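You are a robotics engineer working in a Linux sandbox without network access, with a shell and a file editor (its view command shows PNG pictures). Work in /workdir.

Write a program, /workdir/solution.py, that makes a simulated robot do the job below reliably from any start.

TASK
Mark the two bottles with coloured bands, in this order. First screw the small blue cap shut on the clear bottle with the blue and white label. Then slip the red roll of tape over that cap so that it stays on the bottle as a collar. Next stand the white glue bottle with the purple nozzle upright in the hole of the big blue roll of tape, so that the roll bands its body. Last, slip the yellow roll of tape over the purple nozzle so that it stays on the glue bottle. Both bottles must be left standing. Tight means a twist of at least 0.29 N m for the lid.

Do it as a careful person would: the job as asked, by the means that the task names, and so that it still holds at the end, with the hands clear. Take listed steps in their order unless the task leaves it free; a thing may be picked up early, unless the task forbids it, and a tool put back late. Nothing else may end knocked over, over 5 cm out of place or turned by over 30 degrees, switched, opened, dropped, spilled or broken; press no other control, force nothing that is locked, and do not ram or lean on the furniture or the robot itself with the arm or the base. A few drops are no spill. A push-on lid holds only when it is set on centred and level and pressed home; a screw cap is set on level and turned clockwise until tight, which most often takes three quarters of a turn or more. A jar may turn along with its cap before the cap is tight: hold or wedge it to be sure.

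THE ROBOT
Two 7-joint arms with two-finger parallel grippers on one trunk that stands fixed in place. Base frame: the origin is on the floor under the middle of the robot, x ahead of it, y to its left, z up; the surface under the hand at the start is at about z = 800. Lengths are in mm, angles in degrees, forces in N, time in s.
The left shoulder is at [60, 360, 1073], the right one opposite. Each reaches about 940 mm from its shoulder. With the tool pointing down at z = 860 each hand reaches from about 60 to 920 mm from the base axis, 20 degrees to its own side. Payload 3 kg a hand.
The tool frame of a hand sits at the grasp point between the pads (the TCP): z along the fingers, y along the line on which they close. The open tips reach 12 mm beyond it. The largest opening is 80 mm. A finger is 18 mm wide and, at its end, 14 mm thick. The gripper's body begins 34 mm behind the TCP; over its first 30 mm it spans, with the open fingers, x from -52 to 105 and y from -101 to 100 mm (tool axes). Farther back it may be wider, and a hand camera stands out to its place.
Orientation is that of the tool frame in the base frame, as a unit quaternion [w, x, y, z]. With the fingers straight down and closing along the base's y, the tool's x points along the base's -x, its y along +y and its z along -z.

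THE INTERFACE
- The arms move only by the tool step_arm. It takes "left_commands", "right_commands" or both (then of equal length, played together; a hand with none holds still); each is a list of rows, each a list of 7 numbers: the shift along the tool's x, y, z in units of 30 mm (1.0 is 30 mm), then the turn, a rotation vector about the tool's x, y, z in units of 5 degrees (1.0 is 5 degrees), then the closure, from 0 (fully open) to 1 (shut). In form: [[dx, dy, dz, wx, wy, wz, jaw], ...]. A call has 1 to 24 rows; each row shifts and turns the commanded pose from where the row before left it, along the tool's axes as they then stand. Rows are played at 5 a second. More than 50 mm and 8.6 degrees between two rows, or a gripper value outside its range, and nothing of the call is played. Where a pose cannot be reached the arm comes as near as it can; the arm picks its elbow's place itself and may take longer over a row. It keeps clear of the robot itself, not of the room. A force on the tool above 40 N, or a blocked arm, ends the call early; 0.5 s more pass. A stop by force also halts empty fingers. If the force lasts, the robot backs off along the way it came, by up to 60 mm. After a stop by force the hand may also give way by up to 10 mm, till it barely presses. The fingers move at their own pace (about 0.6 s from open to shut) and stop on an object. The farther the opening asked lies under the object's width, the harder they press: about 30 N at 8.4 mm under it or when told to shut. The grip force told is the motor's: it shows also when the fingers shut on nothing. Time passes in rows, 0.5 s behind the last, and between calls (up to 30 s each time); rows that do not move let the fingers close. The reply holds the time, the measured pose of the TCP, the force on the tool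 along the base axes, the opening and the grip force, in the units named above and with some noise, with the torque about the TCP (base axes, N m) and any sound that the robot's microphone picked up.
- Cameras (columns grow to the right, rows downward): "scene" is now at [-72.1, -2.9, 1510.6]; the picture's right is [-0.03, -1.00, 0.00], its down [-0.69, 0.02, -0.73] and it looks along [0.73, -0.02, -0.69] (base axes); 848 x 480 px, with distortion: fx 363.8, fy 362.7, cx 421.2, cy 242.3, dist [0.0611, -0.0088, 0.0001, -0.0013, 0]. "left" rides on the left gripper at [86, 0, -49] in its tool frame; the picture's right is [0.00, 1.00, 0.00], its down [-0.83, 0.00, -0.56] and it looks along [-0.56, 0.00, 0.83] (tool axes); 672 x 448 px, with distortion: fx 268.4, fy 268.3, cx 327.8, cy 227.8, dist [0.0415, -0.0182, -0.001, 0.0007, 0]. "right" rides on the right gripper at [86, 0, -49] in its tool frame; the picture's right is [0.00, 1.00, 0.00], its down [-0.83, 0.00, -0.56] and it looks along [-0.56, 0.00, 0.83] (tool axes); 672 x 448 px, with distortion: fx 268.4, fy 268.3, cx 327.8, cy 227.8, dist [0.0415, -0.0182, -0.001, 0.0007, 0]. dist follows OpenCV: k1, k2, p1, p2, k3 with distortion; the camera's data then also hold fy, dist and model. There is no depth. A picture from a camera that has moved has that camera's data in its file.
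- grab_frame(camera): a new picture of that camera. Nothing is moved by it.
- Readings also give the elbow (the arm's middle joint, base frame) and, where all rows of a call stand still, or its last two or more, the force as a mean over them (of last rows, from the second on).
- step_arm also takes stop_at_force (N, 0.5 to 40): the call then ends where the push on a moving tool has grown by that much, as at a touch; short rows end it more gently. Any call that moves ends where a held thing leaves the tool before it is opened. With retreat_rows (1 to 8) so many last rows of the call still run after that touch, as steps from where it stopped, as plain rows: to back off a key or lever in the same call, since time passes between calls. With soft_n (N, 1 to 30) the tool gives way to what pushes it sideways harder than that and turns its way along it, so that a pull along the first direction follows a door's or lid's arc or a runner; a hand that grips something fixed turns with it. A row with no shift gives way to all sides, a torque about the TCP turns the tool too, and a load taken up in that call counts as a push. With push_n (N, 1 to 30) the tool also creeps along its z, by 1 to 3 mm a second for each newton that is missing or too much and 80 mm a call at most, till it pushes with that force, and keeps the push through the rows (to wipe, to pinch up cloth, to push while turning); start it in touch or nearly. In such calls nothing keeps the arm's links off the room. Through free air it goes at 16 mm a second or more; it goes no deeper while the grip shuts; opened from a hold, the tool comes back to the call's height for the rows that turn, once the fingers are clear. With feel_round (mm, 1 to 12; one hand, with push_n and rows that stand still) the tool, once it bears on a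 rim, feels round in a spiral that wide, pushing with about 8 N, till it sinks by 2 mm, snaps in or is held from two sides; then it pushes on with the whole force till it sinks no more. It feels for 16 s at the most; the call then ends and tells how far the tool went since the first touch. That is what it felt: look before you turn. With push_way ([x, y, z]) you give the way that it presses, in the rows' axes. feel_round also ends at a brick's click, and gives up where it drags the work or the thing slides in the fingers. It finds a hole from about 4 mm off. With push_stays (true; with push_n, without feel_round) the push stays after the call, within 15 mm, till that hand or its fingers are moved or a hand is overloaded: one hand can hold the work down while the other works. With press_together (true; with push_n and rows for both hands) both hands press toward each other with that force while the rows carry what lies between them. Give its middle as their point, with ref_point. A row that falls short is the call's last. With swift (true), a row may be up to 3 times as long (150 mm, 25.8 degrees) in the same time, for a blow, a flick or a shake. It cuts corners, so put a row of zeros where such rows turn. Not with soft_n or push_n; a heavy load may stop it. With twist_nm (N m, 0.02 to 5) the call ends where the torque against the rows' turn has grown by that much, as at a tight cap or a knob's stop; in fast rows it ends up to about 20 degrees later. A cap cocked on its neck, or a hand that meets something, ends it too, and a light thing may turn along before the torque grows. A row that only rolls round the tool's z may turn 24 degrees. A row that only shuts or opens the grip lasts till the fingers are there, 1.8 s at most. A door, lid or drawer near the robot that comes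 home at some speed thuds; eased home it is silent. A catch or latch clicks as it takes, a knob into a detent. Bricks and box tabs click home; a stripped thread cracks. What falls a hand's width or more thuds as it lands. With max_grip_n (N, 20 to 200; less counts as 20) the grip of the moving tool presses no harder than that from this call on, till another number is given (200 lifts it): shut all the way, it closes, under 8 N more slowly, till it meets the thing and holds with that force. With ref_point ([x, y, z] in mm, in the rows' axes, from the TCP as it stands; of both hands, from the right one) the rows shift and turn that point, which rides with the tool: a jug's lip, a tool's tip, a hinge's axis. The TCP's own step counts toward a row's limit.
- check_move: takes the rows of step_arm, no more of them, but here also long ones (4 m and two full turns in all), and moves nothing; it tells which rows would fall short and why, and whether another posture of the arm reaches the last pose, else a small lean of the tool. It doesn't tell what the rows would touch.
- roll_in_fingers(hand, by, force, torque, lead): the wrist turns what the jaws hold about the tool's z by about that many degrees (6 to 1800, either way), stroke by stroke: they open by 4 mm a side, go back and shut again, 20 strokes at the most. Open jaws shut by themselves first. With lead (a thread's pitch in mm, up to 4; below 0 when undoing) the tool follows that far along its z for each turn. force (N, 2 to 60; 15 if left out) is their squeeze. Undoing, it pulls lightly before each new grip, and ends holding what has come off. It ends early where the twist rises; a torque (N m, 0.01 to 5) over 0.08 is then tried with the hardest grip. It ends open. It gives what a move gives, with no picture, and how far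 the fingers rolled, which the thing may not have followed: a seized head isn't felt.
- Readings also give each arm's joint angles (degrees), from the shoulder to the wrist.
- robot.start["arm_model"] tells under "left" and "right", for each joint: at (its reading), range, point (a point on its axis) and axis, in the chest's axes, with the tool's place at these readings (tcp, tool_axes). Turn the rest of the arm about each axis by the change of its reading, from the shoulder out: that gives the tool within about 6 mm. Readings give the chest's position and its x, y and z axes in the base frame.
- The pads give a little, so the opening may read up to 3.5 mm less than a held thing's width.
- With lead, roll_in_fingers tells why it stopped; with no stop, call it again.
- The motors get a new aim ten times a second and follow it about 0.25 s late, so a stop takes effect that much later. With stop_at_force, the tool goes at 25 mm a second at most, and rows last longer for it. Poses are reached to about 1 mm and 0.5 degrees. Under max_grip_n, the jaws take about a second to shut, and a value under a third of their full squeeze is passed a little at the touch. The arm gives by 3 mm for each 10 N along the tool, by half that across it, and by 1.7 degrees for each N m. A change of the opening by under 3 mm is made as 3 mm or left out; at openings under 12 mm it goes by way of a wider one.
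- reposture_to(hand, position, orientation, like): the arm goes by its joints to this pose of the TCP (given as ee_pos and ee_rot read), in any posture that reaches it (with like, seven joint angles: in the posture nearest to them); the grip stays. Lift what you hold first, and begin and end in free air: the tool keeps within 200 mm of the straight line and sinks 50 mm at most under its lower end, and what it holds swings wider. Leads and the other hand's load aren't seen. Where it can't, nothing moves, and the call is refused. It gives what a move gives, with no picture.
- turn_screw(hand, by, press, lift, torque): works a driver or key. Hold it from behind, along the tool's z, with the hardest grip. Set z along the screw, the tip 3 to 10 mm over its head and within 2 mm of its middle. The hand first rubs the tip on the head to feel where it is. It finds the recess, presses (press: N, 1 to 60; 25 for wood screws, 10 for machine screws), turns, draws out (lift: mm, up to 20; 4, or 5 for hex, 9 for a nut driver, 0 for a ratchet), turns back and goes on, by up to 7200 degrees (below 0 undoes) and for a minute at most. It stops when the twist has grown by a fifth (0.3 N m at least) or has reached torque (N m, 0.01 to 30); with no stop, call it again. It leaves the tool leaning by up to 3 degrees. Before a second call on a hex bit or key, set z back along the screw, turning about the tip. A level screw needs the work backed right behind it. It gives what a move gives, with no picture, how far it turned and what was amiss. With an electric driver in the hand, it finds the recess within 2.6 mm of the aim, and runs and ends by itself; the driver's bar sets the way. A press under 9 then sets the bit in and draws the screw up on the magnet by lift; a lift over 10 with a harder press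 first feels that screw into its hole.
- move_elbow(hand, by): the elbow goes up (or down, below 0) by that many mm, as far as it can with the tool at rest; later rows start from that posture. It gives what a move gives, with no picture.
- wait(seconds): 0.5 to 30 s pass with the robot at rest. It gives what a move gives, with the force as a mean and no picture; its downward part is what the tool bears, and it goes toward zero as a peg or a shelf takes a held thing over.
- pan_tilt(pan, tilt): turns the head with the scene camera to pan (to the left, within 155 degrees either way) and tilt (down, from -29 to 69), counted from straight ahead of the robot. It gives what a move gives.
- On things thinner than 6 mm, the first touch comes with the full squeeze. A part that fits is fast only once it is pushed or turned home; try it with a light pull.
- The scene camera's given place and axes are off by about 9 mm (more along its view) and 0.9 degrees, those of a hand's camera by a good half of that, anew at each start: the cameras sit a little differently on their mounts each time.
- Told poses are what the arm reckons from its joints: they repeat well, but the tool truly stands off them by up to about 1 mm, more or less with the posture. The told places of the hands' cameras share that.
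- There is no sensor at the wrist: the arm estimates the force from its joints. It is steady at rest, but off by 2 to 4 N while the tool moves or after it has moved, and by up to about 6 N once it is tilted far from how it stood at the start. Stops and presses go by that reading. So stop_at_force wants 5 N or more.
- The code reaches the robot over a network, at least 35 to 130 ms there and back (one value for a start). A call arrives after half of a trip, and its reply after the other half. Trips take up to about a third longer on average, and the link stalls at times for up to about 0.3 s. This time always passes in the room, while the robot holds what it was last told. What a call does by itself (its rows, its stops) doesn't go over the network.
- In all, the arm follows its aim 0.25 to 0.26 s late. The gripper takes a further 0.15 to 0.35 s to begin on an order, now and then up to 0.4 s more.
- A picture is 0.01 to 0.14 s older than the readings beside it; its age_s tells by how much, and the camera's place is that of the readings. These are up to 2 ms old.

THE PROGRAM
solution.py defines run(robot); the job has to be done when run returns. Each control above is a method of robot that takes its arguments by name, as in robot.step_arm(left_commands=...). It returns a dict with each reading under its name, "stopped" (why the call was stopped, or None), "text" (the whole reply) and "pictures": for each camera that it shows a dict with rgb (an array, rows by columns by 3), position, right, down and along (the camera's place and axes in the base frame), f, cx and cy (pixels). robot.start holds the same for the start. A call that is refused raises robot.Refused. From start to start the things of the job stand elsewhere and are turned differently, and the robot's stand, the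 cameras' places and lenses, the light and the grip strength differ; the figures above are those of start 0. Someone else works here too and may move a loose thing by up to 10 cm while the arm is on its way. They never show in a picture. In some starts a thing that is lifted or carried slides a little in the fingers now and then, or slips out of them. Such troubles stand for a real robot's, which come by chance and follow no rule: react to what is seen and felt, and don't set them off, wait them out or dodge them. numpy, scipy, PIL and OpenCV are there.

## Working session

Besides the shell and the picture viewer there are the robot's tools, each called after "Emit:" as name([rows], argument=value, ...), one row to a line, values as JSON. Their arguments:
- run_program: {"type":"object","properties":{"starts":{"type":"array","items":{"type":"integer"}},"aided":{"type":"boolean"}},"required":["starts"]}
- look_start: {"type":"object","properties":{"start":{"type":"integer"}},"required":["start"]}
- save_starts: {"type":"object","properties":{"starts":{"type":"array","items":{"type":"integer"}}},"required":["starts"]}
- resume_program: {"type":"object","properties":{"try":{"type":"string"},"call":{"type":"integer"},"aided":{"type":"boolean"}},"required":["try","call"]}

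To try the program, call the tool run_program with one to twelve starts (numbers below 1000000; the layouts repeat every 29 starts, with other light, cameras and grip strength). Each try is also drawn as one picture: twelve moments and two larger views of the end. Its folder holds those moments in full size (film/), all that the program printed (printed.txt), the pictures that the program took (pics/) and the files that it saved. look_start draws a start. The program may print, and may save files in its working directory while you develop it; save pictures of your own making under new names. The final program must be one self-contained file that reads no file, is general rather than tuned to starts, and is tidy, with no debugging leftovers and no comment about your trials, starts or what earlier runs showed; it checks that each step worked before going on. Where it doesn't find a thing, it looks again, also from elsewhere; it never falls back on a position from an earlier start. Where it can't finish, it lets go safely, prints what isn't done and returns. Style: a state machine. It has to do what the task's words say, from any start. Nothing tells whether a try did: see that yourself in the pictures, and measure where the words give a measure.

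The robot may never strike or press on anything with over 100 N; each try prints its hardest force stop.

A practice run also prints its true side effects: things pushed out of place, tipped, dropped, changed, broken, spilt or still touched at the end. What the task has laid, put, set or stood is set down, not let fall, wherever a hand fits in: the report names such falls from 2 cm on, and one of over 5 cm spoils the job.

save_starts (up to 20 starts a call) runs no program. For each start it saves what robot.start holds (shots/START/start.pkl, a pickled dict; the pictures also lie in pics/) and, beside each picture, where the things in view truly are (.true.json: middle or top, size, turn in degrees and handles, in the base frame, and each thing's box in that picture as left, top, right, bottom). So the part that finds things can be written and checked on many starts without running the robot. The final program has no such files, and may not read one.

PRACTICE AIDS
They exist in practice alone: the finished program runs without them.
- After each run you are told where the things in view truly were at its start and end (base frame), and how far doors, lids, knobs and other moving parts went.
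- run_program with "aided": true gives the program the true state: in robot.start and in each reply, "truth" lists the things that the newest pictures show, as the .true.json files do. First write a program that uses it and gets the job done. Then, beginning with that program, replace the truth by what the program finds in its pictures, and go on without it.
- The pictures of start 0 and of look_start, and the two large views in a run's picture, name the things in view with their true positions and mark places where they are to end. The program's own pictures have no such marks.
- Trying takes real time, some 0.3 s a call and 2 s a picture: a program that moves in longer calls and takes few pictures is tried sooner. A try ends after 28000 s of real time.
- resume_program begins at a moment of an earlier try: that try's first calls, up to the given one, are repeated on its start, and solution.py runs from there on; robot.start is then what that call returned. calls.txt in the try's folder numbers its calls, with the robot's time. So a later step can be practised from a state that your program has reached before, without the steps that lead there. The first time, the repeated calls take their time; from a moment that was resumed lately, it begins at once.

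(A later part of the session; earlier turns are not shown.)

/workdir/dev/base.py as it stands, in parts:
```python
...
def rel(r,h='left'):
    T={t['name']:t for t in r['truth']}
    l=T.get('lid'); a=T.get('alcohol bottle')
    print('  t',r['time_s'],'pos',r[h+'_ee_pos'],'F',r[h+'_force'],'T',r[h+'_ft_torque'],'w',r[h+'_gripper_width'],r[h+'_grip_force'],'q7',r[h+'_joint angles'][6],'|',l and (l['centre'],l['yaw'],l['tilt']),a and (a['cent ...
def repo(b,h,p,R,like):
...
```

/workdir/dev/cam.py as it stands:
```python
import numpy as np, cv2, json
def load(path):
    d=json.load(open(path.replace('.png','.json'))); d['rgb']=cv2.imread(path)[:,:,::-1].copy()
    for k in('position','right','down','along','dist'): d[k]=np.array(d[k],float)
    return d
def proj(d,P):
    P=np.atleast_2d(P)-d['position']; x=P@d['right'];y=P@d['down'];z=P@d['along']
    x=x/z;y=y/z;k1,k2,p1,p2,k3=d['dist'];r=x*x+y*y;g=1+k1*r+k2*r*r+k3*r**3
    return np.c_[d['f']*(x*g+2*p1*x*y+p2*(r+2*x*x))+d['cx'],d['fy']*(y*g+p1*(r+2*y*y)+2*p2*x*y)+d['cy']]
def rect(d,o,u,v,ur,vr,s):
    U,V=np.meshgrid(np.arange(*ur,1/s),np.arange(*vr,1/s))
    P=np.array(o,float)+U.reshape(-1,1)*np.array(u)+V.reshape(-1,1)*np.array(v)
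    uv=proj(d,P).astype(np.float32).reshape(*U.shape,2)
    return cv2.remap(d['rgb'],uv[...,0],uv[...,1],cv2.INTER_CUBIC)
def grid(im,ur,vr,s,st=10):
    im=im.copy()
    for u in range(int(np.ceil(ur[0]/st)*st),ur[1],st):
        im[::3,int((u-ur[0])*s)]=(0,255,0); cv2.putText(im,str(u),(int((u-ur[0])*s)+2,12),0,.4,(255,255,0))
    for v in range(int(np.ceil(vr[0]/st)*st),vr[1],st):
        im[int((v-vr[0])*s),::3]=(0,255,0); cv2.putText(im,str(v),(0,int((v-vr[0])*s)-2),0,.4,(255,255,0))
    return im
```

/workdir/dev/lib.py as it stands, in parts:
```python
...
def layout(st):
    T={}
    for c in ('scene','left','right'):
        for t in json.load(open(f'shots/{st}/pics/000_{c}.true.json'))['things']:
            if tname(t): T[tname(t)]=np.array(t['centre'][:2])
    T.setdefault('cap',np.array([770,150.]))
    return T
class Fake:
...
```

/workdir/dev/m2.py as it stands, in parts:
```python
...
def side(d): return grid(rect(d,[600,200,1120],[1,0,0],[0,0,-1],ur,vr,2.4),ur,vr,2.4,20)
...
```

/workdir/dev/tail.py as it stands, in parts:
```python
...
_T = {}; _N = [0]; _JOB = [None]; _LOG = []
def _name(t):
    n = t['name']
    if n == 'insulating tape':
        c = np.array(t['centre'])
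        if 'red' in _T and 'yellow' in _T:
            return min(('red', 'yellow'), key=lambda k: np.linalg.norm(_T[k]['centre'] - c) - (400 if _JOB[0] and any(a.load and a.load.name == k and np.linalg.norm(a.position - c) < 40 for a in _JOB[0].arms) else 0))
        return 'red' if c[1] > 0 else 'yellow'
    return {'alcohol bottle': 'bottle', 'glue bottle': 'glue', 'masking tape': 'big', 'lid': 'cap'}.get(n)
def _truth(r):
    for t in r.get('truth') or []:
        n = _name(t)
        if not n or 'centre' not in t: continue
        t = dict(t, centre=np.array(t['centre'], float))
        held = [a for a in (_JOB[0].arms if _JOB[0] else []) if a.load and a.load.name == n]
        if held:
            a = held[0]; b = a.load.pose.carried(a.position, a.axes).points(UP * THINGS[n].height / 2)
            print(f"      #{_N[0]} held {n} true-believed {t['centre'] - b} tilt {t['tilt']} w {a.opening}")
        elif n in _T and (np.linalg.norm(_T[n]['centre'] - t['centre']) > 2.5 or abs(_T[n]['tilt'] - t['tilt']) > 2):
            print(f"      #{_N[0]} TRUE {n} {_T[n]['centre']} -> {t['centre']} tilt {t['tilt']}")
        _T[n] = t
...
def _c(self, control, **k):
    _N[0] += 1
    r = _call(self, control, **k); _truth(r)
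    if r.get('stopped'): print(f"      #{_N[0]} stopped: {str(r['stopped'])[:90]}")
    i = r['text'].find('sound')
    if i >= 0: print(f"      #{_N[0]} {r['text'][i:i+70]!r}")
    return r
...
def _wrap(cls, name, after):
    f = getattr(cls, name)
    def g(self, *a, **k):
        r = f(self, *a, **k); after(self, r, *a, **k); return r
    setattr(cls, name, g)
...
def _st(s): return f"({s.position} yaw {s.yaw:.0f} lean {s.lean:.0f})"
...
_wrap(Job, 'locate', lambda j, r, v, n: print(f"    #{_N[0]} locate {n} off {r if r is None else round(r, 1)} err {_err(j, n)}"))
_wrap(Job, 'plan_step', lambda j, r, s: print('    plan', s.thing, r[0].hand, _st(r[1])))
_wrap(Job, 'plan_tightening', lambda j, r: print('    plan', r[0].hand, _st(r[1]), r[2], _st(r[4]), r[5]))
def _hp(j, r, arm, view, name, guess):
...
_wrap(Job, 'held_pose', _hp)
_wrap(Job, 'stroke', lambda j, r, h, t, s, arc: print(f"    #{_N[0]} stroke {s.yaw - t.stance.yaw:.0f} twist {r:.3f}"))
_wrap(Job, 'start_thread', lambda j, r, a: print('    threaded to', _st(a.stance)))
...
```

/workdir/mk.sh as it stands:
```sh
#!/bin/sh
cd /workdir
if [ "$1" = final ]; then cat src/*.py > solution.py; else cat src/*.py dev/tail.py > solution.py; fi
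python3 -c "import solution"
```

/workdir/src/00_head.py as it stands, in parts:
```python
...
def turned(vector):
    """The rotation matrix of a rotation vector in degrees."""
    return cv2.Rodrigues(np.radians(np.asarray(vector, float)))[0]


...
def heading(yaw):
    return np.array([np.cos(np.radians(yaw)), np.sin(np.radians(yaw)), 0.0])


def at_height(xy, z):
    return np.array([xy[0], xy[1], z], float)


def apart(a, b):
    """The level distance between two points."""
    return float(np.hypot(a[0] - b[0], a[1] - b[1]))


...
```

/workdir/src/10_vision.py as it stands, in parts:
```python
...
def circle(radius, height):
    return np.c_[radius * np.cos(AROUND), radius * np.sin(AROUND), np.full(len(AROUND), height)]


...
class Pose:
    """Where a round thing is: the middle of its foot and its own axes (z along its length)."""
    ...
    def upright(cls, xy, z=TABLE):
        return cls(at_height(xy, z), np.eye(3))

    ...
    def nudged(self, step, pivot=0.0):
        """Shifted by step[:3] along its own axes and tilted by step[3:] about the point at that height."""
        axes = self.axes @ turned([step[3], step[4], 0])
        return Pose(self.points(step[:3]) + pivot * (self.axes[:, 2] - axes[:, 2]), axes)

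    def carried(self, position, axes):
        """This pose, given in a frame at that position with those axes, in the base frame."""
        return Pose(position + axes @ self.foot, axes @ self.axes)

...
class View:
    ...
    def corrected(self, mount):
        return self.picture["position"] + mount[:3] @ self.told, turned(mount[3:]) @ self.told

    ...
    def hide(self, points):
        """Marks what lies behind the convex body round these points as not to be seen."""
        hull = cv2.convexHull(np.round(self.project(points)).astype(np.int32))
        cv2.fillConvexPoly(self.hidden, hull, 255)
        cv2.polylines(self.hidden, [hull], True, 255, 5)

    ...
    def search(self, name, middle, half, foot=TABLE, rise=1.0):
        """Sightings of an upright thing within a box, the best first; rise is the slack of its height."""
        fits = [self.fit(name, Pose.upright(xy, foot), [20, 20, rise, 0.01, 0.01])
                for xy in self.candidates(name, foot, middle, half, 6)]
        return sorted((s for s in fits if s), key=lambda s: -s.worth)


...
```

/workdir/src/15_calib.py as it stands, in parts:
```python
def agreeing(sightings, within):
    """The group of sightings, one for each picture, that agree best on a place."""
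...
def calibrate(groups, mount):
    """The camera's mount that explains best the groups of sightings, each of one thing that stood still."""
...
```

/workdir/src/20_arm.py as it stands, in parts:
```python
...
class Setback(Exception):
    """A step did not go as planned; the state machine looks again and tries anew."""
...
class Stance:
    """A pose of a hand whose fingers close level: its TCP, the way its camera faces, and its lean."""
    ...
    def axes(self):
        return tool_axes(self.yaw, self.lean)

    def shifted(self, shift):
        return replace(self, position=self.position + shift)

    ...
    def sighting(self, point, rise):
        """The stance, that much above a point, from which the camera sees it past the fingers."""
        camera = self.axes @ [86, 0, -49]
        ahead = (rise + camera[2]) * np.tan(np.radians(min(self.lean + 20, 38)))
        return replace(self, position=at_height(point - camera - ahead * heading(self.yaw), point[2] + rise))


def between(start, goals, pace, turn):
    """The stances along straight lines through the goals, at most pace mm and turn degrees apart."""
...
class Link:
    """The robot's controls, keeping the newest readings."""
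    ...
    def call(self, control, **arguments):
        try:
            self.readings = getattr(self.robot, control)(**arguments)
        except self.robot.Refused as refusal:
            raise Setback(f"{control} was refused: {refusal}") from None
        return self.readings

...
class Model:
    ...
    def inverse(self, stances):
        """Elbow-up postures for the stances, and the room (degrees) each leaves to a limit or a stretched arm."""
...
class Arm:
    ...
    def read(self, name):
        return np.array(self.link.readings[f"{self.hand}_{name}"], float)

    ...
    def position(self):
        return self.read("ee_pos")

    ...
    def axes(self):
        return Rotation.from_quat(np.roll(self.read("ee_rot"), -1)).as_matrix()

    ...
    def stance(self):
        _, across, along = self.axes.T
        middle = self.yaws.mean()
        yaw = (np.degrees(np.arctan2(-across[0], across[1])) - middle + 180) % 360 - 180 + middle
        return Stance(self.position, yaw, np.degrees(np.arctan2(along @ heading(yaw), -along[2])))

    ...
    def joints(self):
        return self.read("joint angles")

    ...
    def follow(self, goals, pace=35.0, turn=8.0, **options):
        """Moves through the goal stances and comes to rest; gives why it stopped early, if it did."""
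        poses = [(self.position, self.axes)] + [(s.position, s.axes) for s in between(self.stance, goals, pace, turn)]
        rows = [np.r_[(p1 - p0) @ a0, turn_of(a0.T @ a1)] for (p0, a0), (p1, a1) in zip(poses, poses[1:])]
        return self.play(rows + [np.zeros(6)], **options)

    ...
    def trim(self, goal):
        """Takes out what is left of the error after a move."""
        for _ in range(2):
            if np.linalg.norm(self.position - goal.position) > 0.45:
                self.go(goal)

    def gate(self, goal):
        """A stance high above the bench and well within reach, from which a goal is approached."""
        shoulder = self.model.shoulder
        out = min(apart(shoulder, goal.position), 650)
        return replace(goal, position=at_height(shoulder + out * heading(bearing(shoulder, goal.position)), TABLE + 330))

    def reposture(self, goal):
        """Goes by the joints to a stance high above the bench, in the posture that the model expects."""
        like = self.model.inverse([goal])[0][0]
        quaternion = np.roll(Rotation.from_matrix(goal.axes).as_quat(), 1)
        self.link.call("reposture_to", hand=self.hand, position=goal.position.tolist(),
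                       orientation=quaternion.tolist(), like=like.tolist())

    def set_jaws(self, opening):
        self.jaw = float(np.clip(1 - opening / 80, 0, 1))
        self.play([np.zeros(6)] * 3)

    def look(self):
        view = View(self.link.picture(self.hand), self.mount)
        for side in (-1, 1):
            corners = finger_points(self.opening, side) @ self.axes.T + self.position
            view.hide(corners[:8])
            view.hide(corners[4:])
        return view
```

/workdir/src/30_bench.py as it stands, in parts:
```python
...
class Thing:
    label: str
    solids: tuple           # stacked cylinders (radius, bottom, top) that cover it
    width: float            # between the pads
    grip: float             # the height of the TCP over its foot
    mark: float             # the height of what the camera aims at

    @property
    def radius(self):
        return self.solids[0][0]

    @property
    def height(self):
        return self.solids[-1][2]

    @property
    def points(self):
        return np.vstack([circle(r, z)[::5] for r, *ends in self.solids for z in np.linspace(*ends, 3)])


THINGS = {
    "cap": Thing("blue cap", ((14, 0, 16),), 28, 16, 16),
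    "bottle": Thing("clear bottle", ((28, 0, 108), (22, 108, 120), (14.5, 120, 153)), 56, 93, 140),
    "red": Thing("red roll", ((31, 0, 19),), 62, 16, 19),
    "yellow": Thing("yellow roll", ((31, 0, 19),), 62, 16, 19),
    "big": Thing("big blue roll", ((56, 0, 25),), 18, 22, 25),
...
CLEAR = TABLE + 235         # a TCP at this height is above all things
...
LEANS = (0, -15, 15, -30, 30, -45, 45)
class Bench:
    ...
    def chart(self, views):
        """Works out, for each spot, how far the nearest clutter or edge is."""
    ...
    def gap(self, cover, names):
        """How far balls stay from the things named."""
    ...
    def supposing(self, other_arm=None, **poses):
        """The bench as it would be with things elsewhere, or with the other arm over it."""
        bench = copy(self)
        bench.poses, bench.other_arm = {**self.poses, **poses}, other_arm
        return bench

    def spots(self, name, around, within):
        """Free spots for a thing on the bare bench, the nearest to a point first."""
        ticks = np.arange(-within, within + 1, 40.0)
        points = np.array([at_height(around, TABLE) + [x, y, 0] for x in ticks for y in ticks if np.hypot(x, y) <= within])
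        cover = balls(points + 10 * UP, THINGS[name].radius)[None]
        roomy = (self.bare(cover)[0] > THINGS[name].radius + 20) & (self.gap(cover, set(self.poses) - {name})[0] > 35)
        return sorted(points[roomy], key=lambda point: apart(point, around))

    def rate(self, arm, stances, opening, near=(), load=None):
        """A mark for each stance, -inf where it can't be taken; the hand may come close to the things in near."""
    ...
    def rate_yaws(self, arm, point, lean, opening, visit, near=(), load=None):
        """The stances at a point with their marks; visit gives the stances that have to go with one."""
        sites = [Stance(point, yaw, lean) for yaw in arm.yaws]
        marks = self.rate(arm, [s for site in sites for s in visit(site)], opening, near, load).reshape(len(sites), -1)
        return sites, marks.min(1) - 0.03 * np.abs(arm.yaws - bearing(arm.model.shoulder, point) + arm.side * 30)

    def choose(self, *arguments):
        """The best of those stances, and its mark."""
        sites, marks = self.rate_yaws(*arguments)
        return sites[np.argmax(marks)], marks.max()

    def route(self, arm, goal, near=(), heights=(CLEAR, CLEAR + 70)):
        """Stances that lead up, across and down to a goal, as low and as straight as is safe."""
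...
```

```bash
cd /workdir && python3 - <<'EOF'
s=open('src/30_bench.py').read()
s=s.replace('''    "bottle": Thing("clear bottle", ((28, 0, 108), (22, 108, 120), (14.5, 120, 153)), 56, 93, 140),''','''    "bottle": Thing("clear bottle", ((28, 0, 108), (22, 108, 120), (14.5, 120, 153)), 28, 151, 135),''')
s=s.replace('''    @property
    def points(self):
        return np.vstack([circle(r, z)''','''    @property
    def opening(self):
        return min(self.width + 26, 80)

    @property
    def points(self):
        return np.vstack([circle(r, z)''')
s=s.replace("ticks = np.arange(-within, within + 1, 40.0)","ticks = np.arange(-within, within + 1, 20.0)")
s=s.replace("THINGS[name].radius + 20) & (self.gap(cover, set(self.poses) - {name})[0] > 35)","THINGS[name].radius + 18) & (self.gap(cover, set(self.poses) - {name})[0] > 30)")
open('src/30_bench.py','w').write(s)
EOF
cat > src/40_plan.py <<'EOF'


@dataclass(frozen=True)
class Step:
    """One thing to be put on a base or, as an errand, on a spot of the bench."""
    thing: str
    base: str = None
    seat: float = 0.0       # the height of the thing's foot over the bench when it is in place
    rim: float = 4.0        # the height at which its foot can first touch the base
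    rise: float = 0.0       # how far over the base's mark the TCP is for aiming
    play: float = 4.0       # how far off the middle it still goes on
    spot: tuple = None


STEPS = (Step("cap", "bottle", 138.5, 148, 75, 0.7), Step("red", "bottle", 123, 152, 85, 2.8),
         Step("glue", "big", 0, 25, 165, 3.0), Step("yellow", "glue", 123, 175, 80, 3.0))


@dataclass
class Load:
    """A held thing, in the tool frame: where it is, and where the camera saw it at that time."""
    name: str
    pose: Pose
    seen: Pose = None

    @property
    def lean(self):
        """The lean of the hand that holds the thing upright."""
        x, _, z = self.pose.axes[:, 2]
        return float(np.degrees(np.arctan2(-x, -z)))


class Planner(Bench):
    """Chooses hands and stances for the steps of the job."""
    HOLD = 93               # the height at which the bottle's body is held from the side

    def __init__(self, arms):
        super().__init__()
        self.arms = arms

    def mark(self, name):
        return self.poses[name].points(UP * THINGS[name].mark)

    def seat(self, step):
        return at_height(self.poses[step.base].foot if step.base else step.spot, TABLE + step.seat)

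    def pick_stance(self, arm, name, lean):
        thing, mark = THINGS[name], self.mark(name)
        return self.choose(arm, self.poses[name].points(UP * thing.grip), lean, thing.opening,
                           lambda s: [s, s.shifted(30 * UP), s.at_height(CLEAR), s.sighting(mark, 75), arm.gate(s)], [name])

    def place_stance(self, arm, step, load):
        def visit(seat):
            site = seat.shifted(-seat.axes @ load.pose.foot)
            stances = [site.shifted(4 * UP), site.shifted(45 * UP), site.at_height(CLEAR)]
            if step.base:
                stances.append(site.sighting(self.mark(step.base), step.rise))
            return stances

        near = [step.base] if step.base else []
        seat, rating = self.choose(arm, self.seat(step), load.lean, THINGS[step.thing].opening, visit, near, load)
        return seat.shifted(-seat.axes @ load.pose.foot), rating

    def transfer(self, step):
        """The arm and the stance for picking a thing up so that it can also be put in place, or None."""
        best, best_rating = None, -np.inf
        for arm, lean in itertools.product(self.arms, LEANS):
            site, rating = self.pick_stance(arm, step.thing, lean)
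            if rating > -np.inf:
                pose = Pose(self.poses[step.thing].foot, turned(UP * site.yaw)).within(site.position, site.axes)
                rating += self.place_stance(arm, step, Load(step.thing, pose))[1] - 0.6 * abs(lean)
                if rating > best_rating:
                    best, best_rating = (arm, site), rating
        return best

    def errand(self, name, helps):
        """A step that brings a thing to a spot between the arms where the test helps is passed, or None."""
        foot, tried = self.poses[name].foot, []
        spots = self.spots(name, (self.edge + 100, 0), 260)
        spots.sort(key=lambda s: max(apart(s, arm.model.shoulder) for arm in self.arms) + 0.3 * apart(s, foot))
        for spot in spots:
            if len(tried) < 25 and all(apart(spot, other) > 25 for other in tried + [foot]):
                tried.append(spot)
                step = Step(name, spot=tuple(spot))
                if helps(self.supposing(**{name: Pose.upright(spot)})) and self.transfer(step):
                    return step
        return None

    @staticmethod
    def way_in(hold):
        """The stances by which a hand comes down beside the bottle and closes in on its axis from the side."""
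        before = hold.shifted(-70 * heading(hold.yaw) + 20 * UP)
        return [before.at_height(CLEAR + 45), before, hold.shifted(-5 * heading(hold.yaw))]

    def best_stroke(self, arm):
        """The rating, the first stance and the arc of the best clockwise stroke on the cap."""
        point, strokes = self.poses["bottle"].points(UP * THINGS["bottle"].grip), []
        for lean in (0, 15, 30):
            sites = [Stance(point, yaw, lean) for yaw in np.sort(arm.yaws)[::-1]]
            ratings = self.rate(arm, sites, 44, ["bottle"])
            for i, site in enumerate(sites):
                lowest = np.minimum.accumulate(ratings[i:i + 7])
                strokes += [(lowest[n] + 6 * n - 0.4 * lean, site, 15 * n) for n in range(3, len(lowest))]
        return max(strokes, key=lambda stroke: stroke[0])

    def tightening(self):
        """The hand that holds the bottle with its stance, and the other with its stroke on the cap; or None."""
        best, best_rating = None, 100
        for holder, turner in (self.arms, self.arms[::-1]):
            holds, ratings = self.rate_yaws(holder, self.poses["bottle"].points(UP * self.HOLD), 75, 80,
                                            lambda s: [*self.way_in(s), holder.gate(s)], ["bottle"])
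            for i in np.argsort(-ratings)[:min(3, np.isfinite(ratings).sum())]:
                body = holder.model.body(holder.model.inverse(self.way_in(holds[i])[-1:])[0], 56)[0]
                rating, site, arc = self.supposing(body).best_stroke(turner)
                if rating + ratings[i] > best_rating:
                    best, best_rating = (holder, holds[i], turner, site, arc), rating + ratings[i]
        return best
EOF
cat > src/50_job.py <<'EOF'


# ---------------------------------------------------------------------------------- the job

SURVEY = ((600, 330, 1130, 0, -15), (690, 470, 1050, -65, -10), (770, 260, 1030, -150, 0),
          (700, 90, 1040, -60, 0), (660, 60, 1080, 10, -10), (700, 130, 1030, 70, 0))
TIGHT = 0.29
State = Enum("State", "SURVEY FETCH PLACE VERIFY TIGHTEN RECOVER DONE GIVE_UP")


class Job:
    def __init__(self, robot):
        self.link = Link(robot)
        self.arms = [Arm(self.link, hand) for hand in HANDS]
        self.bench = Planner(self.arms)
        self.arm = None
        self.placed = set()
        self.tight = False
        self.errand = None
        self.bottle_home = None

    def run(self):
        state, setbacks = State.SURVEY, 0
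        while state not in (State.DONE, State.GIVE_UP):
            try:
                state = getattr(self, state.name.lower())()
            except Setback as setback:
                print(f"{state.name}: {setback}")
                setbacks += 1
                state = State.GIVE_UP
        if state is State.DONE:
            for arm in self.arms:
                self.park(arm)

    @property
    def step(self):
        return self.errand or next(step for step in STEPS if step.thing not in self.placed)

    def next_state(self):
        self.errand = None
        if "cap" in self.placed and not self.tight:
            return State.TIGHTEN
        if self.bottle_home:
            self.errand, self.bottle_home = Step("bottle", spot=self.bottle_home), None
        return State.FETCH if len(self.placed) < len(STEPS) else State.DONE

    # Looking.

    def shape(self, name):
        return name if name != "bottle" else "capped" if "cap" in self.placed else "neck"

    def put(self, name, pose):
        """Notes where a thing is; what is on it has gone along."""
        poses = self.bench.poses
        shift, poses[name] = pose.foot - poses[name].foot, pose
        for step in STEPS:
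            if step.base == name and step.thing in self.placed and step.thing in poses:
                self.put(step.thing, replace(poses[step.thing], foot=poses[step.thing].foot + shift))

    def locate(self, view, name):
        """Finds a standing thing near where it was; gives how far off it is, or None."""
        known = self.bench.poses[name]
        found = view.search(self.shape(name), known.foot, (130, 130), known.foot[2], 0.01)
        found.append(view.fit(self.shape(name), known, [20, 20, 0.01, 0.01, 0.01]))
        found = [s for s in found if s and s.worth > 0.5]
        if not found:
            return None
        best = max(found, key=lambda s: s.worth - 0.2 * (apart(s.pose.foot, known.foot) > 15))
        self.put(name, best.pose)
        return apart(best.pose.foot, known.foot)

    def aim(self, arm, name):
        """Looks at a thing; tells whether it is still where the plan has it."""
        view = arm.look()
        if arm.load:
            self.check_load(arm, view)
            view.hide(arm.load.seen.carried(arm.position, arm.axes).points(THINGS[arm.load.name].points))
        off = self.locate(view, name)
        if off is None:
            raise Setback(f"the {THINGS[name].label} is not in sight")
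        return off < 8

    def held_pose(self, arm, view, name, guess):
        """Where the camera sees a thing between the fingers, in the tool frame, or None."""
        frame = arm.position, arm.axes
        fits = [view.fit(self.shape(name), guess.carried(*frame).nudged(np.array([0, 0, -drop, 0, 0])), [3, 3, 8, 0.3, 3], 12)
                for drop in (0, 5, 10)]
        best = max((s for s in fits if s), key=lambda s: s.quality, default=None)
        return best.pose.within(*frame) if best and best.quality > 0.45 else None

    def check_load(self, arm, view):
        """Makes sure that the thing is still in the fingers, and follows it where it has slid."""
        load = arm.load
        thing = THINGS[load.name]
        if arm.opening < thing.width - 8:
            raise Setback(f"the {thing.label} has slipped out")
        seen = self.held_pose(arm, view, load.name, load.seen)
        if seen is None:
            raise Setback(f"the {thing.label} is askew in the fingers")

    # Getting about.

    def park(self, arm):
        if apart(arm.position, arm.home.position) > 20:
            self.withdraw(arm)
            arm.reposture(arm.home)

    def withdraw(self, arm):
        if arm.position[2] < TABLE + 290:
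            arm.go(*self.bench.route(arm, arm.gate(arm.stance), self.bench.poses))

    def reach(self, arm, goal, opening):
        """Brings an empty hand to a stance over the bench."""
        self.withdraw(arm)
        arm.reposture(arm.gate(goal))
        arm.jaw = 1 - opening / 80
        arm.go(*self.bench.route(arm, goal))

    def use(self, arm):
        """Makes an arm the one at work; the other gets out of its way."""
        self.arm = arm
        for other in self.arms:
            if other is not arm:
                self.park(other)

    @staticmethod
    def grip(arm, width, what):
        arm.set_jaws(0)
        if abs(arm.opening - width + 1.5) > 4:
            raise Setback(f"the {what} is not in the fingers")

    # The states.

    def survey(self):
        """Looks over the bench with both hands, finds the things, and learns how the cameras sit."""
        views, groups = [], {}
        for arm in self.arms:
            self.use(arm)
            own = []
            for x, y, z, yaw, lean in SURVEY:
                arm.go(Stance(np.array([x, arm.side * y, z], float), arm.side * yaw, lean))
                own.append(arm.look())
            for rise, within in ((7, 30), (1.5, 6), (0.01, 6)):
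                for view in own:
                    view.position, view.axes = view.corrected(arm.mount)
                found = {name: agreeing([s for view in own for s in view.search(self.shape(name), (780, 0), (280, 700), rise=rise)
                                         if s.worth > 0.5], within) for name in THINGS}
                sure = [[s for s in group if s.worth > 0.7] for group in found.values()]
                if rise > 1:
                    arm.mount = calibrate([group for group in sure if len(group) > 1], arm.mount)
            for name, group in found.items():
                groups.setdefault(name, []).extend(group)
            views += own
        for name, sightings in groups.items():
            group = agreeing(sightings, 12)
            if not group:
                raise Setback(f"the {THINGS[name].label} is not to be seen")
            self.bench.poses[name] = Pose.upright(np.median([s.pose.foot for s in group], axis=0))
        self.bench.chart(views)
        return self.next_state()

    def fetch(self):
        """Picks up the step's thing; where no hand can do the whole step, the thing is handed on over the bench."""
        step, bench = self.step, self.bench
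        name, thing = step.thing, THINGS[step.thing]
        plan = bench.transfer(step)
        if plan is None:
            self.errand = bench.errand(name, lambda there: there.transfer(step))
            if self.errand is None:
                raise Setback(f"no hand can bring the {thing.label} to its place")
            return State.FETCH
        arm, site = plan
        self.use(arm)
        self.reach(arm, site.sighting(bench.mark(name), max(CLEAR - bench.mark(name)[2], 130)), thing.opening)
        if not self.aim(arm, name):
            return State.FETCH
        arm.go(site.sighting(bench.mark(name), 75))
        if not self.aim(arm, name):
            return State.FETCH
        pose = Pose(bench.poses[name].foot, turned(UP * site.yaw))
        site = replace(site, position=pose.points(UP * thing.grip))
        over = site.at_height(pose.foot[2] + thing.height + 20)
        arm.go(site.at_height(max(over.position[2], arm.position[2] - 20)), over, pace=25)
        arm.go(site, pace=5, stop_at_force=8)
        arm.trim(site)
        before = self.held_pose(arm, arm.look(), name, pose.within(arm.position, arm.axes))
        if before is None:
            raise Setback(f"the {thing.label} is not between the fingers")
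        before = before.carried(arm.position, arm.axes)
        self.grip(arm, thing.width, thing.label)
        pose, before = (p.within(arm.position, arm.axes) for p in (pose, before))
        seen = self.held_pose(arm, arm.look(), name, before) or before
        pose.foot[1] += (seen.points(UP * thing.grip) - before.points(UP * thing.grip))[1]
        arm.load = Load(name, pose, seen)
        return State.PLACE

    def place(self):
        """Carries the held thing to its place and lowers it till it is home."""
        arm, step, bench = self.arm, self.step, self.bench
        thing = THINGS[step.thing]
        site, rating = bench.place_stance(arm, step, arm.load)
        if rating == -np.inf:
            raise Setback(f"the place for the {thing.label} is out of reach")
        goal = site.sighting(bench.mark(step.base), step.rise) if step.base else site.shifted(10 * UP)
        heights = goal.position[2] + np.array([0, 25, 60, 185])
        arm.go(*bench.route(arm, goal, heights=heights), pace=22, turn=6)
        if step.base and not self.aim(arm, step.base):
            return State.PLACE
        site = replace(site, position=bench.seat(step) - site.axes @ arm.load.pose.foot)
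        over = site.shifted((step.rim - step.seat + 4) * UP)
        arm.go(site.at_height(max(arm.position[2], over.position[2])), over, pace=20)
        self.check_load(arm, arm.look())
        self.feel_home(arm, step, site)
        if step.thing == "cap":
            self.start_thread(arm)
        arm.set_jaws(thing.opening)
        arm.load = None
        bench.poses[step.thing] = Pose(bench.seat(step), np.eye(3))
        arm.go(arm.stance.shifted(50 * UP), pace=15)
        return State.VERIFY

    def feel_home(self, arm, step, site):
        """Lowers the held thing; where it lands on the rim, tries the likeliest spot that is left."""
        ticks = np.arange(-24, 25) / 4
        grid = np.stack(np.meshgrid(ticks, ticks, indexing="ij"), -1)
        chance = np.exp(-np.hypot(grid[..., 0] / 1.2, grid[..., 1] / 0.7))
        disc = np.float64(np.hypot(*grid[20:29, 20:29].T) <= 1)
        level = step.play * turned(UP * site.yaw)[:, :2]
        for _ in range(int(20 / step.play)):
            best = np.unravel_index(np.argmax(cv2.filter2D(chance, -1, disc)), chance.shape)
            aim = site.shifted(level @ grid[best])
            arm.go(aim.at_height(max(arm.position[2] + 3, site.position[2] + step.rim - step.seat + 3)), pace=4)
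            touched = arm.follow([aim.shifted(-7 * UP)], pace=2.5, stop_at_force=5)
            if not touched:
                raise Setback(f"the {THINGS[step.thing].label} met nothing")
            if arm.position[2] - site.position[2] < max((step.rim - step.seat) / 2, 6 * (step.base is None)):
                return
            tried = (arm.position - site.position) @ level / step.play ** 2
            chance[np.linalg.norm(grid - tried, axis=2) < 1] *= 0.15
        raise Setback(f"the {THINGS[step.thing].label} does not go home")

    def start_thread(self, arm):
        """Turns the cap on by one stroke, pressing lightly."""
        site = arm.stance
        stroke = between(site, [replace(site, yaw=site.yaw - 90)], 1, 7.5)
        possible = np.minimum.accumulate(self.bench.rate(arm, stroke, 52, ["bottle"], arm.load)) > -np.inf
        arm.follow([stroke[max(possible.sum() - 1, 0)]], turn=5, push_n=8, push_way=(-UP @ site.axes).tolist(), twist_nm=0.25)

    def verify(self):
        """Looks whether the thing sits where it belongs."""
        arm, step, bench = self.arm, self.step, self.bench
        arm.go(arm.stance.sighting(bench.mark(step.thing), 85))
        expected = bench.poses[step.thing]
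        seen = arm.look().fit(self.shape(step.thing), expected, [5, 5, 3, 3, 3])
        if not seen or seen.worth < 0.45 or np.linalg.norm(seen.pose.foot - expected.foot) > 12:
            raise Setback(f"the {THINGS[step.thing].label} is not in its place")
        if step.base:
            self.placed.add(step.thing)
        if step.thing == "cap" and step.base:
            del bench.poses["cap"]
        return self.next_state()

    def tighten(self):
        """One hand holds the bottle while the other turns the cap tight."""
        bench = self.bench
        plan = bench.tightening()
        if plan is None:
            self.errand = bench.errand("bottle", Planner.tightening)
            if self.errand is None:
                raise Setback("the two hands cannot both get at the bottle")
            self.bottle_home = self.bottle_home or tuple(bench.poses["bottle"].foot)
            return State.FETCH
        holder, hold, turner, site, arc = plan
        self.use(holder)
        high, before, _ = bench.way_in(hold)
        self.reach(holder, high, 80)
        holder.go(before, pace=20)
        if not self.aim(holder, "bottle"):
            return State.TIGHTEN
        high, before, hold = bench.way_in(replace(hold, position=bench.poses["bottle"].points(UP * bench.HOLD)))
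        holder.go(hold, pace=8, stop_at_force=8)
        holder.trim(hold)
        self.grip(holder, 56, "clear bottle")
        bench.other_arm = holder.model.body(holder.joints[None], 56)[0]
        self.reach(turner, site.sighting(bench.mark("bottle"), 95), 46)
        self.aim(turner, "bottle")
        site = replace(site, position=bench.poses["bottle"].points(UP * THINGS["bottle"].grip))
        turner.go(site.shifted(30 * UP), pace=20)
        turner.go(site, pace=5, stop_at_force=8)
        for _ in range(int(600 / arc) + 2):
            if self.stroke(holder, turner, site, arc) > TIGHT + 0.04:
                self.tight = True
                break
            turner.go(site)
        turner.go(turner.stance.shifted(50 * UP), pace=15)
        self.park(turner)
        bench.other_arm = None
        holder.set_jaws(80)
        holder.go(before, high, pace=20)
        if not self.tight:
            raise Setback("the cap did not get tight")
        return self.next_state()

    def stroke(self, holder, turner, site, arc):
        """One turn of the cap; gives the twist at its end, as both hands feel it go when the cap is let go."""
        turner.trim(site)
        self.grip(turner, 28, "blue cap")
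        turner.follow([replace(site, yaw=site.yaw - arc).shifted(-(0.5 + arc / 110) * UP)], turn=3, twist_nm=0.38)

        def twists():
            self.link.call("wait", seconds=0.6)
            return np.array([arm.read("ft_torque")[2] + np.cross(arm.position - site.position, arm.read("force"))[2] / 1000
                             for arm in (turner, holder)])

        loaded = twists()
        turner.set_jaws(44)
        felt = (loaded - twists()) * [1, -1]
        self.felt = felt
        return felt.mean()


def run(robot):
    Job(robot).run()
EOF
python3 - <<'EOF'
s=open('/workdir/dev/tail.py').read()
s=s.replace("        c = np.array(t['centre'])\n","        c = np.array(t['centre'])\n        if c[0] > 985: return None\n")
s=s.replace("_wrap(Job, 'plan_step', lambda j, r, s: print('    plan', s.thing, r[0].hand, _st(r[1])))","_wrap(Planner, 'transfer', lambda j, r, s: j is _JOB[0].bench and print('    plan', s.thing, s.spot and np.array(s.spot), r and (r[0].hand, _st(r[1]))))")
s=s.replace("_wrap(Job, 'plan_tightening', lambda j, r: print('    plan', r[0].hand, _st(r[1]), r[2], _st(r[4]), r[5]))","_wrap(Planner, 'tightening', lambda j, r: j is _JOB[0].bench and print('    plan', r and (r[0].hand, _st(r[1]), _st(r[3]), r[4])))")
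s=s.replace('''twist {r:.3f}"))''','''twist {r:.3f} {j.felt * 100} rel {(_T['cap']['yaw'] - _T['bottle']['yaw']) % 360 if 'cap' in _T and 'bottle' in _T else 0}"))''')
s=s.replace('''            print(f"      #{_N[0]} held {n} true-believed {t['centre'] - b} tilt {t['tilt']} w {a.opening}")
''','''            d = t['centre'] - b
            if _LOG[-1:] == [] or _LOG[-1][0] is not a.load or np.linalg.norm(_LOG[-1][1] - d) > 1.6 or abs(_LOG[-1][2] - t['tilt']) > 1.5:
                print(f"      #{_N[0]} HELD {n} true-believed {d} tilt {t['tilt']} w {a.opening}"); _LOG.append((a.load, d, t['tilt']))
''')
s=s.replace('''    if r.get('stopped'): print(f"      #{_N[0]} stopped: {str(r['stopped'])[:90]}")''','''    if r.get('stopped'):
        h = 'left' if 'left hand' in r['stopped'] else 'right'
        print(f"      #{_N[0]} stop at {r[h + '_ee_pos']} {'' if 'as much as was asked' in r['stopped'] else str(r['stopped'])[:130]}")''')
open('/workdir/dev/tail.py','w').write(s)
EOF
cat > dev/t2.py <<'EOF'
from lib import *
def st(s): return f"{s.yaw:.0f}/{s.lean:.0f}"
def job(k):
    j=Job(Fake(k)); b=j.bench; b.poses={n:Pose.upright(xy) for n,xy in layout(k).items()}
    b.edge=min(p[0] for p in layout(k).values())-45; b.free[:int((b.edge-15-400)/5)]=0; b.free=cv2.distanceTransform(np.uint8(b.free>0),cv2.DIST_L2,5)*5
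    return j,b
for k in (map(int,sys.argv[1:]) if sys.argv[1:] else range(19)):
    j,b=job(k); out=[]; t0=time.time()
    for step in STEPS:
        p=b.transfer(step)
        if not p:
            e=b.errand(step.thing,lambda t:t.transfer(step))
            if e: out.append(f"relay {np.array(e.spot[:2])}"); b.poses[step.thing]=Pose.upright(e.spot); p=b.transfer(step)
        out.append(f"{step.thing} {p[0].hand[0]} {st(p[1])}" if p else f"{step.thing} XXX")
        b.poses[step.thing]=Pose.upright(b.poses[step.base].foot,800+step.seat)
        if step.thing=='cap':
            del b.poses['cap']; p=b.tightening()
            if not p:
                e=b.errand('bottle',Planner.tightening)
                if e: out.append(f"move {np.array(e.spot[:2])-b.poses['bottle'].foot[:2]}"); p=b.supposing(bottle=Pose.upright(e.spot)).tightening()
            out.append(f"hold {p[0].hand[0]} {st(p[1])} turn {st(p[3])} arc {p[4]}" if p else 'tight XXX')
    print(k,' | '.join(out),round(time.time()-t0,1),flush=True)
EOF
./mk.sh; python3 dev/t2.py
```

```text
0 cap l 45/0 | move [-16. -93.] | hold l -75/75 turn 135/0 arc 60 | red l -15/30 | glue l -60/45 | relay [750.   0.] | yellow l -135/-45 7.3
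1 cap l -75/0 | hold l -75/75 turn 135/0 arc 60 | red l -30/0 | glue r 45/15 | yellow r 15/-15 3.9
2 cap l -45/15 | move [-130.  -36.] | hold l -75/75 turn 135/0 arc 60 | red l -15/15 | glue r 45/15 | yellow r 30/15 5.5
3 cap l -45/15 | move [-134.  -41.] | hold l -75/75 turn 135/0 arc 60 | red l 60/-15 | glue r 60/15 | yellow r 30/15 5.1
4 cap l -45/0 | hold l -75/75 turn 135/0 arc 60 | red l -30/0 | glue r 30/30 | yellow r 30/30 3.4
5 cap l 30/0 | hold l -75/75 turn 135/0 arc 60 | red l -30/0 | glue r 45/0 | yellow r 30/0 3.6
6 cap l 30/-15 | hold l -60/75 turn 150/0 arc 60 | red l -30/0 | glue r 45/15 | yellow r 30/15 4.0
7 cap l -60/0 | hold l -75/75 turn 135/0 arc 60 | red l -15/0 | glue r 45/0 | yellow r 30/0 3.3
8 cap l 75/-45 | hold r 90/75 turn -60/0 arc 60 | red l -30/0 | glue r 45/45 | yellow r 135/-45 3.0
9 cap l -45/15 | move [-108. -103.] | hold l -75/75 turn 135/0 arc 60 | red l -75/15 | glue r 45/15 | yellow r 15/15 4.7
10 cap l 60/0 | hold l -105/75 turn 105/0 arc 60 | red l -30/0 | glue r 45/0 | yellow r 15/0 3.3
11 cap l -45/15 | hold r 60/75 turn -90/0 arc 60 | red l -30/0 | glue r 45/15 | yellow r 15/15 3.5
12 cap l -60/0 | hold l -75/75 turn 135/0 arc 60 | red l -15/0 | glue r 180/-15 | yellow r 75/0 3.5
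13 cap l -165/-30 | move [-132.  -64.] | hold l -75/75 turn 135/0 arc 60 | red l -150/-30 | glue r 45/45 | yellow r 60/-30 4.6
14 cap l -30/15 | move [-151. -172.] | hold l -75/75 turn 135/0 arc 60 | red l -30/15 | glue r 45/15 | yellow r 120/-15 4.5
15 cap l -45/15 | move [-126. -171.] | hold l -75/75 turn 135/0 arc 60 | red l -30/0 | glue r 30/30 | yellow r 30/30 4.8
16 cap l -75/0 | hold l -75/75 turn 135/0 arc 60 | red l -15/0 | glue r 45/0 | yellow r 30/0 3.3
17 cap l -45/-15 | move [-190.  -48.] | hold l -75/75 turn 135/0 arc 60 | red l -45/-15 | glue r 45/15 | yellow r 30/-15 4.5
18 cap l -165/-30 | move [-154.  -92.] | hold l -75/75 turn 135/0 arc 60 | red l -60/-30 | glue r 180/-30 | yellow r 30/0 4.3
```

Emit:
run_program(starts=[5,7], aided=true)

```text
start 5: the program ran to its end; ended at 296 s after 174 calls; force stops 0; side effects: none; picture: runs/014_start5/film.png
truly, at the start (base frame, mm): alcohol bottle middle [634.0, 96.0, 874.0], turned -16.0 degrees; insulating tape middle [651.0, 407.0, 809.0], turned -145.0 degrees; glue bottle middle [641.0, -233.0, 887.0], turned 98.0 degrees; masking tape middle [755.0, -58.0, 812.0], turned -73.0 degrees; insulating tape middle [749.0, -399.0, 809.0], turned 85.0 degrees; lid middle [670.0, 200.0, 808.0], turned -90.0 degrees
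truly, at the end (base frame, mm): alcohol bottle middle [636.0, 96.0, 874.0], turned -30.0 degrees; insulating tape middle [636.0, 96.0, 930.0], turned 180.0 degrees; glue bottle middle [755.0, -60.0, 887.0], turned 113.0 degrees; masking tape middle [755.0, -58.0, 812.0], turned -73.0 degrees; insulating tape middle [755.0, -60.0, 930.0], turned 175.0 degrees
truly, parts that move: arming switch slides from 0 (shut) to 10 (open) mm: 0 at the start, 0 to 0 on the way, 0 at the end; beeper switch slides from 0 (shut) to 10 (open) mm: 0 at the start, 0 to 0 on the way, 0 at the end; pitch stick turns from -26 (shut) to 26 (open) degrees: 0 at the start, 0 to 0 on the way, 0 at the end; throttle stick turns from -26 (shut) to 26 (open) degrees: -26 at the start, -26 to -26 on the way, -26 at the end; radio power switch slides from 0 (shut) to 10 (open) mm: 0 at the start, 0 to 0 on the way, 0 at the end; flight camera turns from 0 (shut) to 50 (open) degrees: 17 at the start, 17 to 17 on the way, 17 at the end; tail tricopter motor turns from 0 (shut) to 360 (open) degrees: -0 at the start, -0 to -0 on the way, -0 at the end; right tricopter motor turns from 0 (shut) to 360 (open) degrees: -0 at the start, -0 to -0 on the way, -0 at the end
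.] tilt 0
      #97 TRUE red [649. 364. 809.] -> [649. 359. 810.] tilt 0
    #97 locate red off 41.6 err [0.  6.5]
#97 t=180 FETCH
    plan red None ('left', '([649.  365.5 816. ] yaw -30 lean 0)')
      #98 TRUE red [649. 359. 810.] -> [647. 328. 809.] tilt 0
    #101 locate red off 37.8 err [ 0.3 -0.3]
#101 t=187 FETCH
    plan red None ('left', '([647.3 327.7 816. ] yaw -30 lean 0)')
    #105 locate red off 0.3 err [ 0.1 -0.2]
    #107 locate red off 0.2 err [ 0.3 -0.1]
    #112 held red seen-guess [ 0.2 -0.1 -0.1] tilt 0.1 grip 0.0 w 79.5
    #114 held red seen-guess [-0.5  1.3  0.2] tilt 0.0 grip 39.2 w 61.0
#114 t=201 PLACE
      #115 HELD red true-believed [-0.1  0.7 -0.3] tilt 0 w 61.0
    #117 held red seen-guess [ 0.5 -0.2 -0.1] tilt 0.3 grip 39.2 w 61.0
    #117 locate bottle off 2.4 err [ 0.3 -1.7]
    #119 held red seen-guess [-0.   0.1 -0.1] tilt 0.1 grip 38.7 w 61.0
      #121 stop at [636.4, 94.2, 937.3] 
      #122 HELD red true-believed [-1.   2.1 -0.2] tilt 1 w 79.9
#123 t=218 VERIFY
#125 t=220 FETCH
    plan glue None ('right', '([ 640.3 -233.1  947. ] yaw 45 lean 0)')
    #130 locate glue off 1.0 err [-1.1 -1. ]
    #132 locate glue off 0.5 err [-1.5 -0.7]
    #135 held glue seen-guess [-1.9 -0.5  0.4] tilt 0.8 grip 0.0 w 53.6
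    #137 held glue seen-guess [ 0.6  0.5 -0.5] tilt 1.1 grip 38.9 w 28.9
#137 t=238 PLACE
      #138 HELD glue true-believed [1.4 1.  0.5] tilt 0 w 28.9
    #139 held glue seen-guess [-0.4  0.1  0.7] tilt 2.2 grip 39.1 w 28.9
    #139 locate big off 0.3 err [-0.4 -0.5]
    #141 held glue seen-guess [-0.2  0.1  0.3] tilt 2.6 grip 39.2 w 28.9
      #143 stop at [755.8, -57.8, 975.3] 
      #145 stop at [754.1, -61.9, 946.9] 
#147 t=255 VERIFY
#149 t=256 FETCH
    plan yellow None ('right', '([ 748.4 -399.7  816. ] yaw 30 lean 0)')
    #153 locate yellow off 0.2 err [-0.5 -0.6]
    #155 locate yellow off 0.2 err [-0.4 -0.7]
    #158 held yellow seen-guess [0.1 0.1 0.1] tilt 0.1 grip 0.1 w 79.9
    #160 held yellow seen-guess [-0.2 -0.1  0.1] tilt 0.1 grip 38.9 w 61.0
#160 t=270 PLACE
      #161 HELD yellow true-believed [-0.1  0.5  0.2] tilt 0 w 61.0
    #163 held yellow seen-guess [ 0.8  0.1 -0. ] tilt 0.3 grip 39.0 w 61.0
    #163 locate glue off 2.9 err [ 0.3 -1.3]
    #165 held yellow seen-guess [1.  0.2 0.2] tilt 0.2 grip 38.8 w 61.0
      #168 stop at [755.7, -60.8, 940.7] 
      #169 HELD yellow true-believed [ 0.2  0.6 -4. ] tilt 1 w 79.9
#170 t=290 VERIFY
END 296.4 174 {'yellow', 'red', 'glue', 'cap'} True

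start 7: the program ran to its end; ended at 190 s after 104 calls; force stops 0; side effects: none; picture: runs/014_start7/film.png
truly, at the start (base frame, mm): alcohol bottle middle [681.0, 52.0, 874.0], turned 77.0 degrees; insulating tape middle [738.0, 504.0, 809.0], turned 32.0 degrees; glue bottle middle [630.0, -227.0, 887.0], turned 76.0 degrees; masking tape middle [634.0, -76.0, 812.0], turned 122.0 degrees; insulating tape middle [780.0, -282.0, 809.0], turned 66.0 degrees; lid middle [670.0, 200.0, 808.0], turned -90.0 degrees; arming switch middle [879.0, 320.0, 840.0], slid to 0.0 (shut 0.0, open 10.0); pitch stick middle [923.0, 317.0, 851.0], turned to 0.0 degrees (shut -26.0, open 26.0); beeper switch middle [879.0, 410.0, 840.0], slid to 0.0 (shut 0.0, open 10.0)
truly, at the end (base frame, mm): alcohol bottle middle [681.0, 51.0, 874.0], turned 69.0 degrees; insulating tape middle [660.0, 523.0, 809.0], turned 31.0 degrees; glue bottle middle [630.0, -227.0, 887.0], turned 76.0 degrees; masking tape middle [634.0, -76.0, 812.0], turned 122.0 degrees; insulating tape middle [780.0, -282.0, 809.0], turned 66.0 degrees; stubby screwdriver middle [760.0, 620.0, 816.0], turned -110.0 degrees; circuit board middle [865.0, 530.0, 804.0], turned -90.0 degrees; marker pen middle [630.0, 660.0, 809.0], turned -80.0 degrees; radio transmitter middle [919.0, 360.0, 818.0], turned -90.0 degrees; arming switch middle [879.0, 320.0, 840.0], slid to 0.0 (shut 0.0, open 10.0); radio power switch middle [927.0, 365.0, 840.0], slid to 0.0 (shut 0.0, open 10.0); insulating tape middle [1000.0, 500.0, 809.0], turned -90.0 degrees; pitch stick middle [923.0, 317.0, 851.0], turned to 0.0 degrees (shut -26.0, open 26.0); cleaning brush middle [630.0, 800.0,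 817.0], turned -86.0 degrees; sponge middle [1110.0, 500.0, 816.0]; solder reel middle [1118.0, 600.0, 815.0], turned -90.0 degrees
truly, parts that move: arming switch slides from 0 (shut) to 10 (open) mm: 0 at the start, 0 to 0 on the way, 0 at the end; pitch stick turns from -26 (shut) to 26 (open) degrees: 0 at the start, 0 to 0 on the way, 0 at the end; beeper switch slides from 0 (shut) to 10 (open) mm: 0 at the start, 0 to 0 on the way, 0 at the end; throttle stick turns from -26 (shut) to 26 (open) degrees: -26 at the start, -26 to -26 on the way, -26 at the end; radio power switch slides from 0 (shut) to 10 (open) mm: 0 at the start, 0 to 0 on the way, 0 at the end; flight camera turns from 0 (shut) to 50 (open) degrees: 17 at the start, 17 to 17 on the way, 17 at the end; tail tricopter motor turns from 0 (shut) to 360 (open) degrees: -0 at the start, -0 to -0 on the way, -0 at the end; right tricopter motor turns from 0 (shut) to 360 (open) degrees: -0 at the start, -0 to -0 on the way, -0 at the end
#0 t=0 SURVEY
    {'cap': '[0.8 0.7]', 'bottle': '[ 0.7 -0.2]', 'red': '[1.2 1. ]', 'yellow': '[ 0.7 -0.5]', 'big': '[ 0.4 -0.4]', 'glue': '[0.1 0.2]'} [array([ 0.6,  6.5,  6.7,  0.2, -0.2,  0.7]), array([-2.7, -3.3,  2.6,  0.3,  0.5, -0.4])]
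#27 t=46 FETCH
    plan cap None ('left', '([670.8 200.7 816. ] yaw -60 lean 0)')
    #32 locate cap off 0.2 err [0.9 0.7]
    #34 locate cap off 0.4 err [0.7 0.4]
    #39 held cap seen-guess [ 2.9 -0.2 -1.5] tilt 1.0 grip 0.1 w 53.9
    #41 held cap seen-guess [ 0.1 -0.  -0.1] tilt 1.2 grip 35.0 w 26.6
#41 t=73 PLACE
      #42 HELD cap true-believed [-0.8 -0.2 -0.4] tilt 0 w 26.6
    #43 held cap seen-guess [ 1.3  0.4 -0.5] tilt 0.9 grip 34.9 w 26.6
    #43 locate bottle off 0.4 err [ 1.  -0.3]
    #45 held cap seen-guess [ 1.   0.  -0.1] tilt 1.3 grip 35.3 w 26.6
      #47 stop at [681.6, 51.2, 963.9] 
      #49 stop at [681.3, 52.9, 954.5] 
    threaded to ([681.8  50.8 953.4] yaw -150 lean 0)
#52 t=94 VERIFY
#54 t=95 TIGHTEN
    plan ('left', '([682.   51.7 893. ] yaw -75 lean 75)', '([682.   51.7 951. ] yaw 135 lean 0)', 60)
    #59 locate bottle off 1.4 err [-0.1  1.6]
    #65 locate bottle off 1.2 err [0.2 0.4]
    #73 stroke 60 twist -0.002 [-4.1  3.6] rel 51.0
    #81 stroke 60 twist -0.012 [-2.1 -0.3] rel 351.0
    #89 stroke 60 twist 0.374 [37.1 37.6] rel 293.0
#94 t=176 FETCH
    plan red None ('left', '([739.2 505.  816. ] yaw -15 lean 0)')
    #98 locate red off 0.6 err [0.8 0.5]
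    #100 locate red off 0.1 err [0.9 0.4]
      #101 TRUE red [738. 504. 809.] -> [660. 523. 809.] tilt 0
    held: none
FETCH: the red roll is not between the fingers
END 190.3 104 {'cap'} True
```

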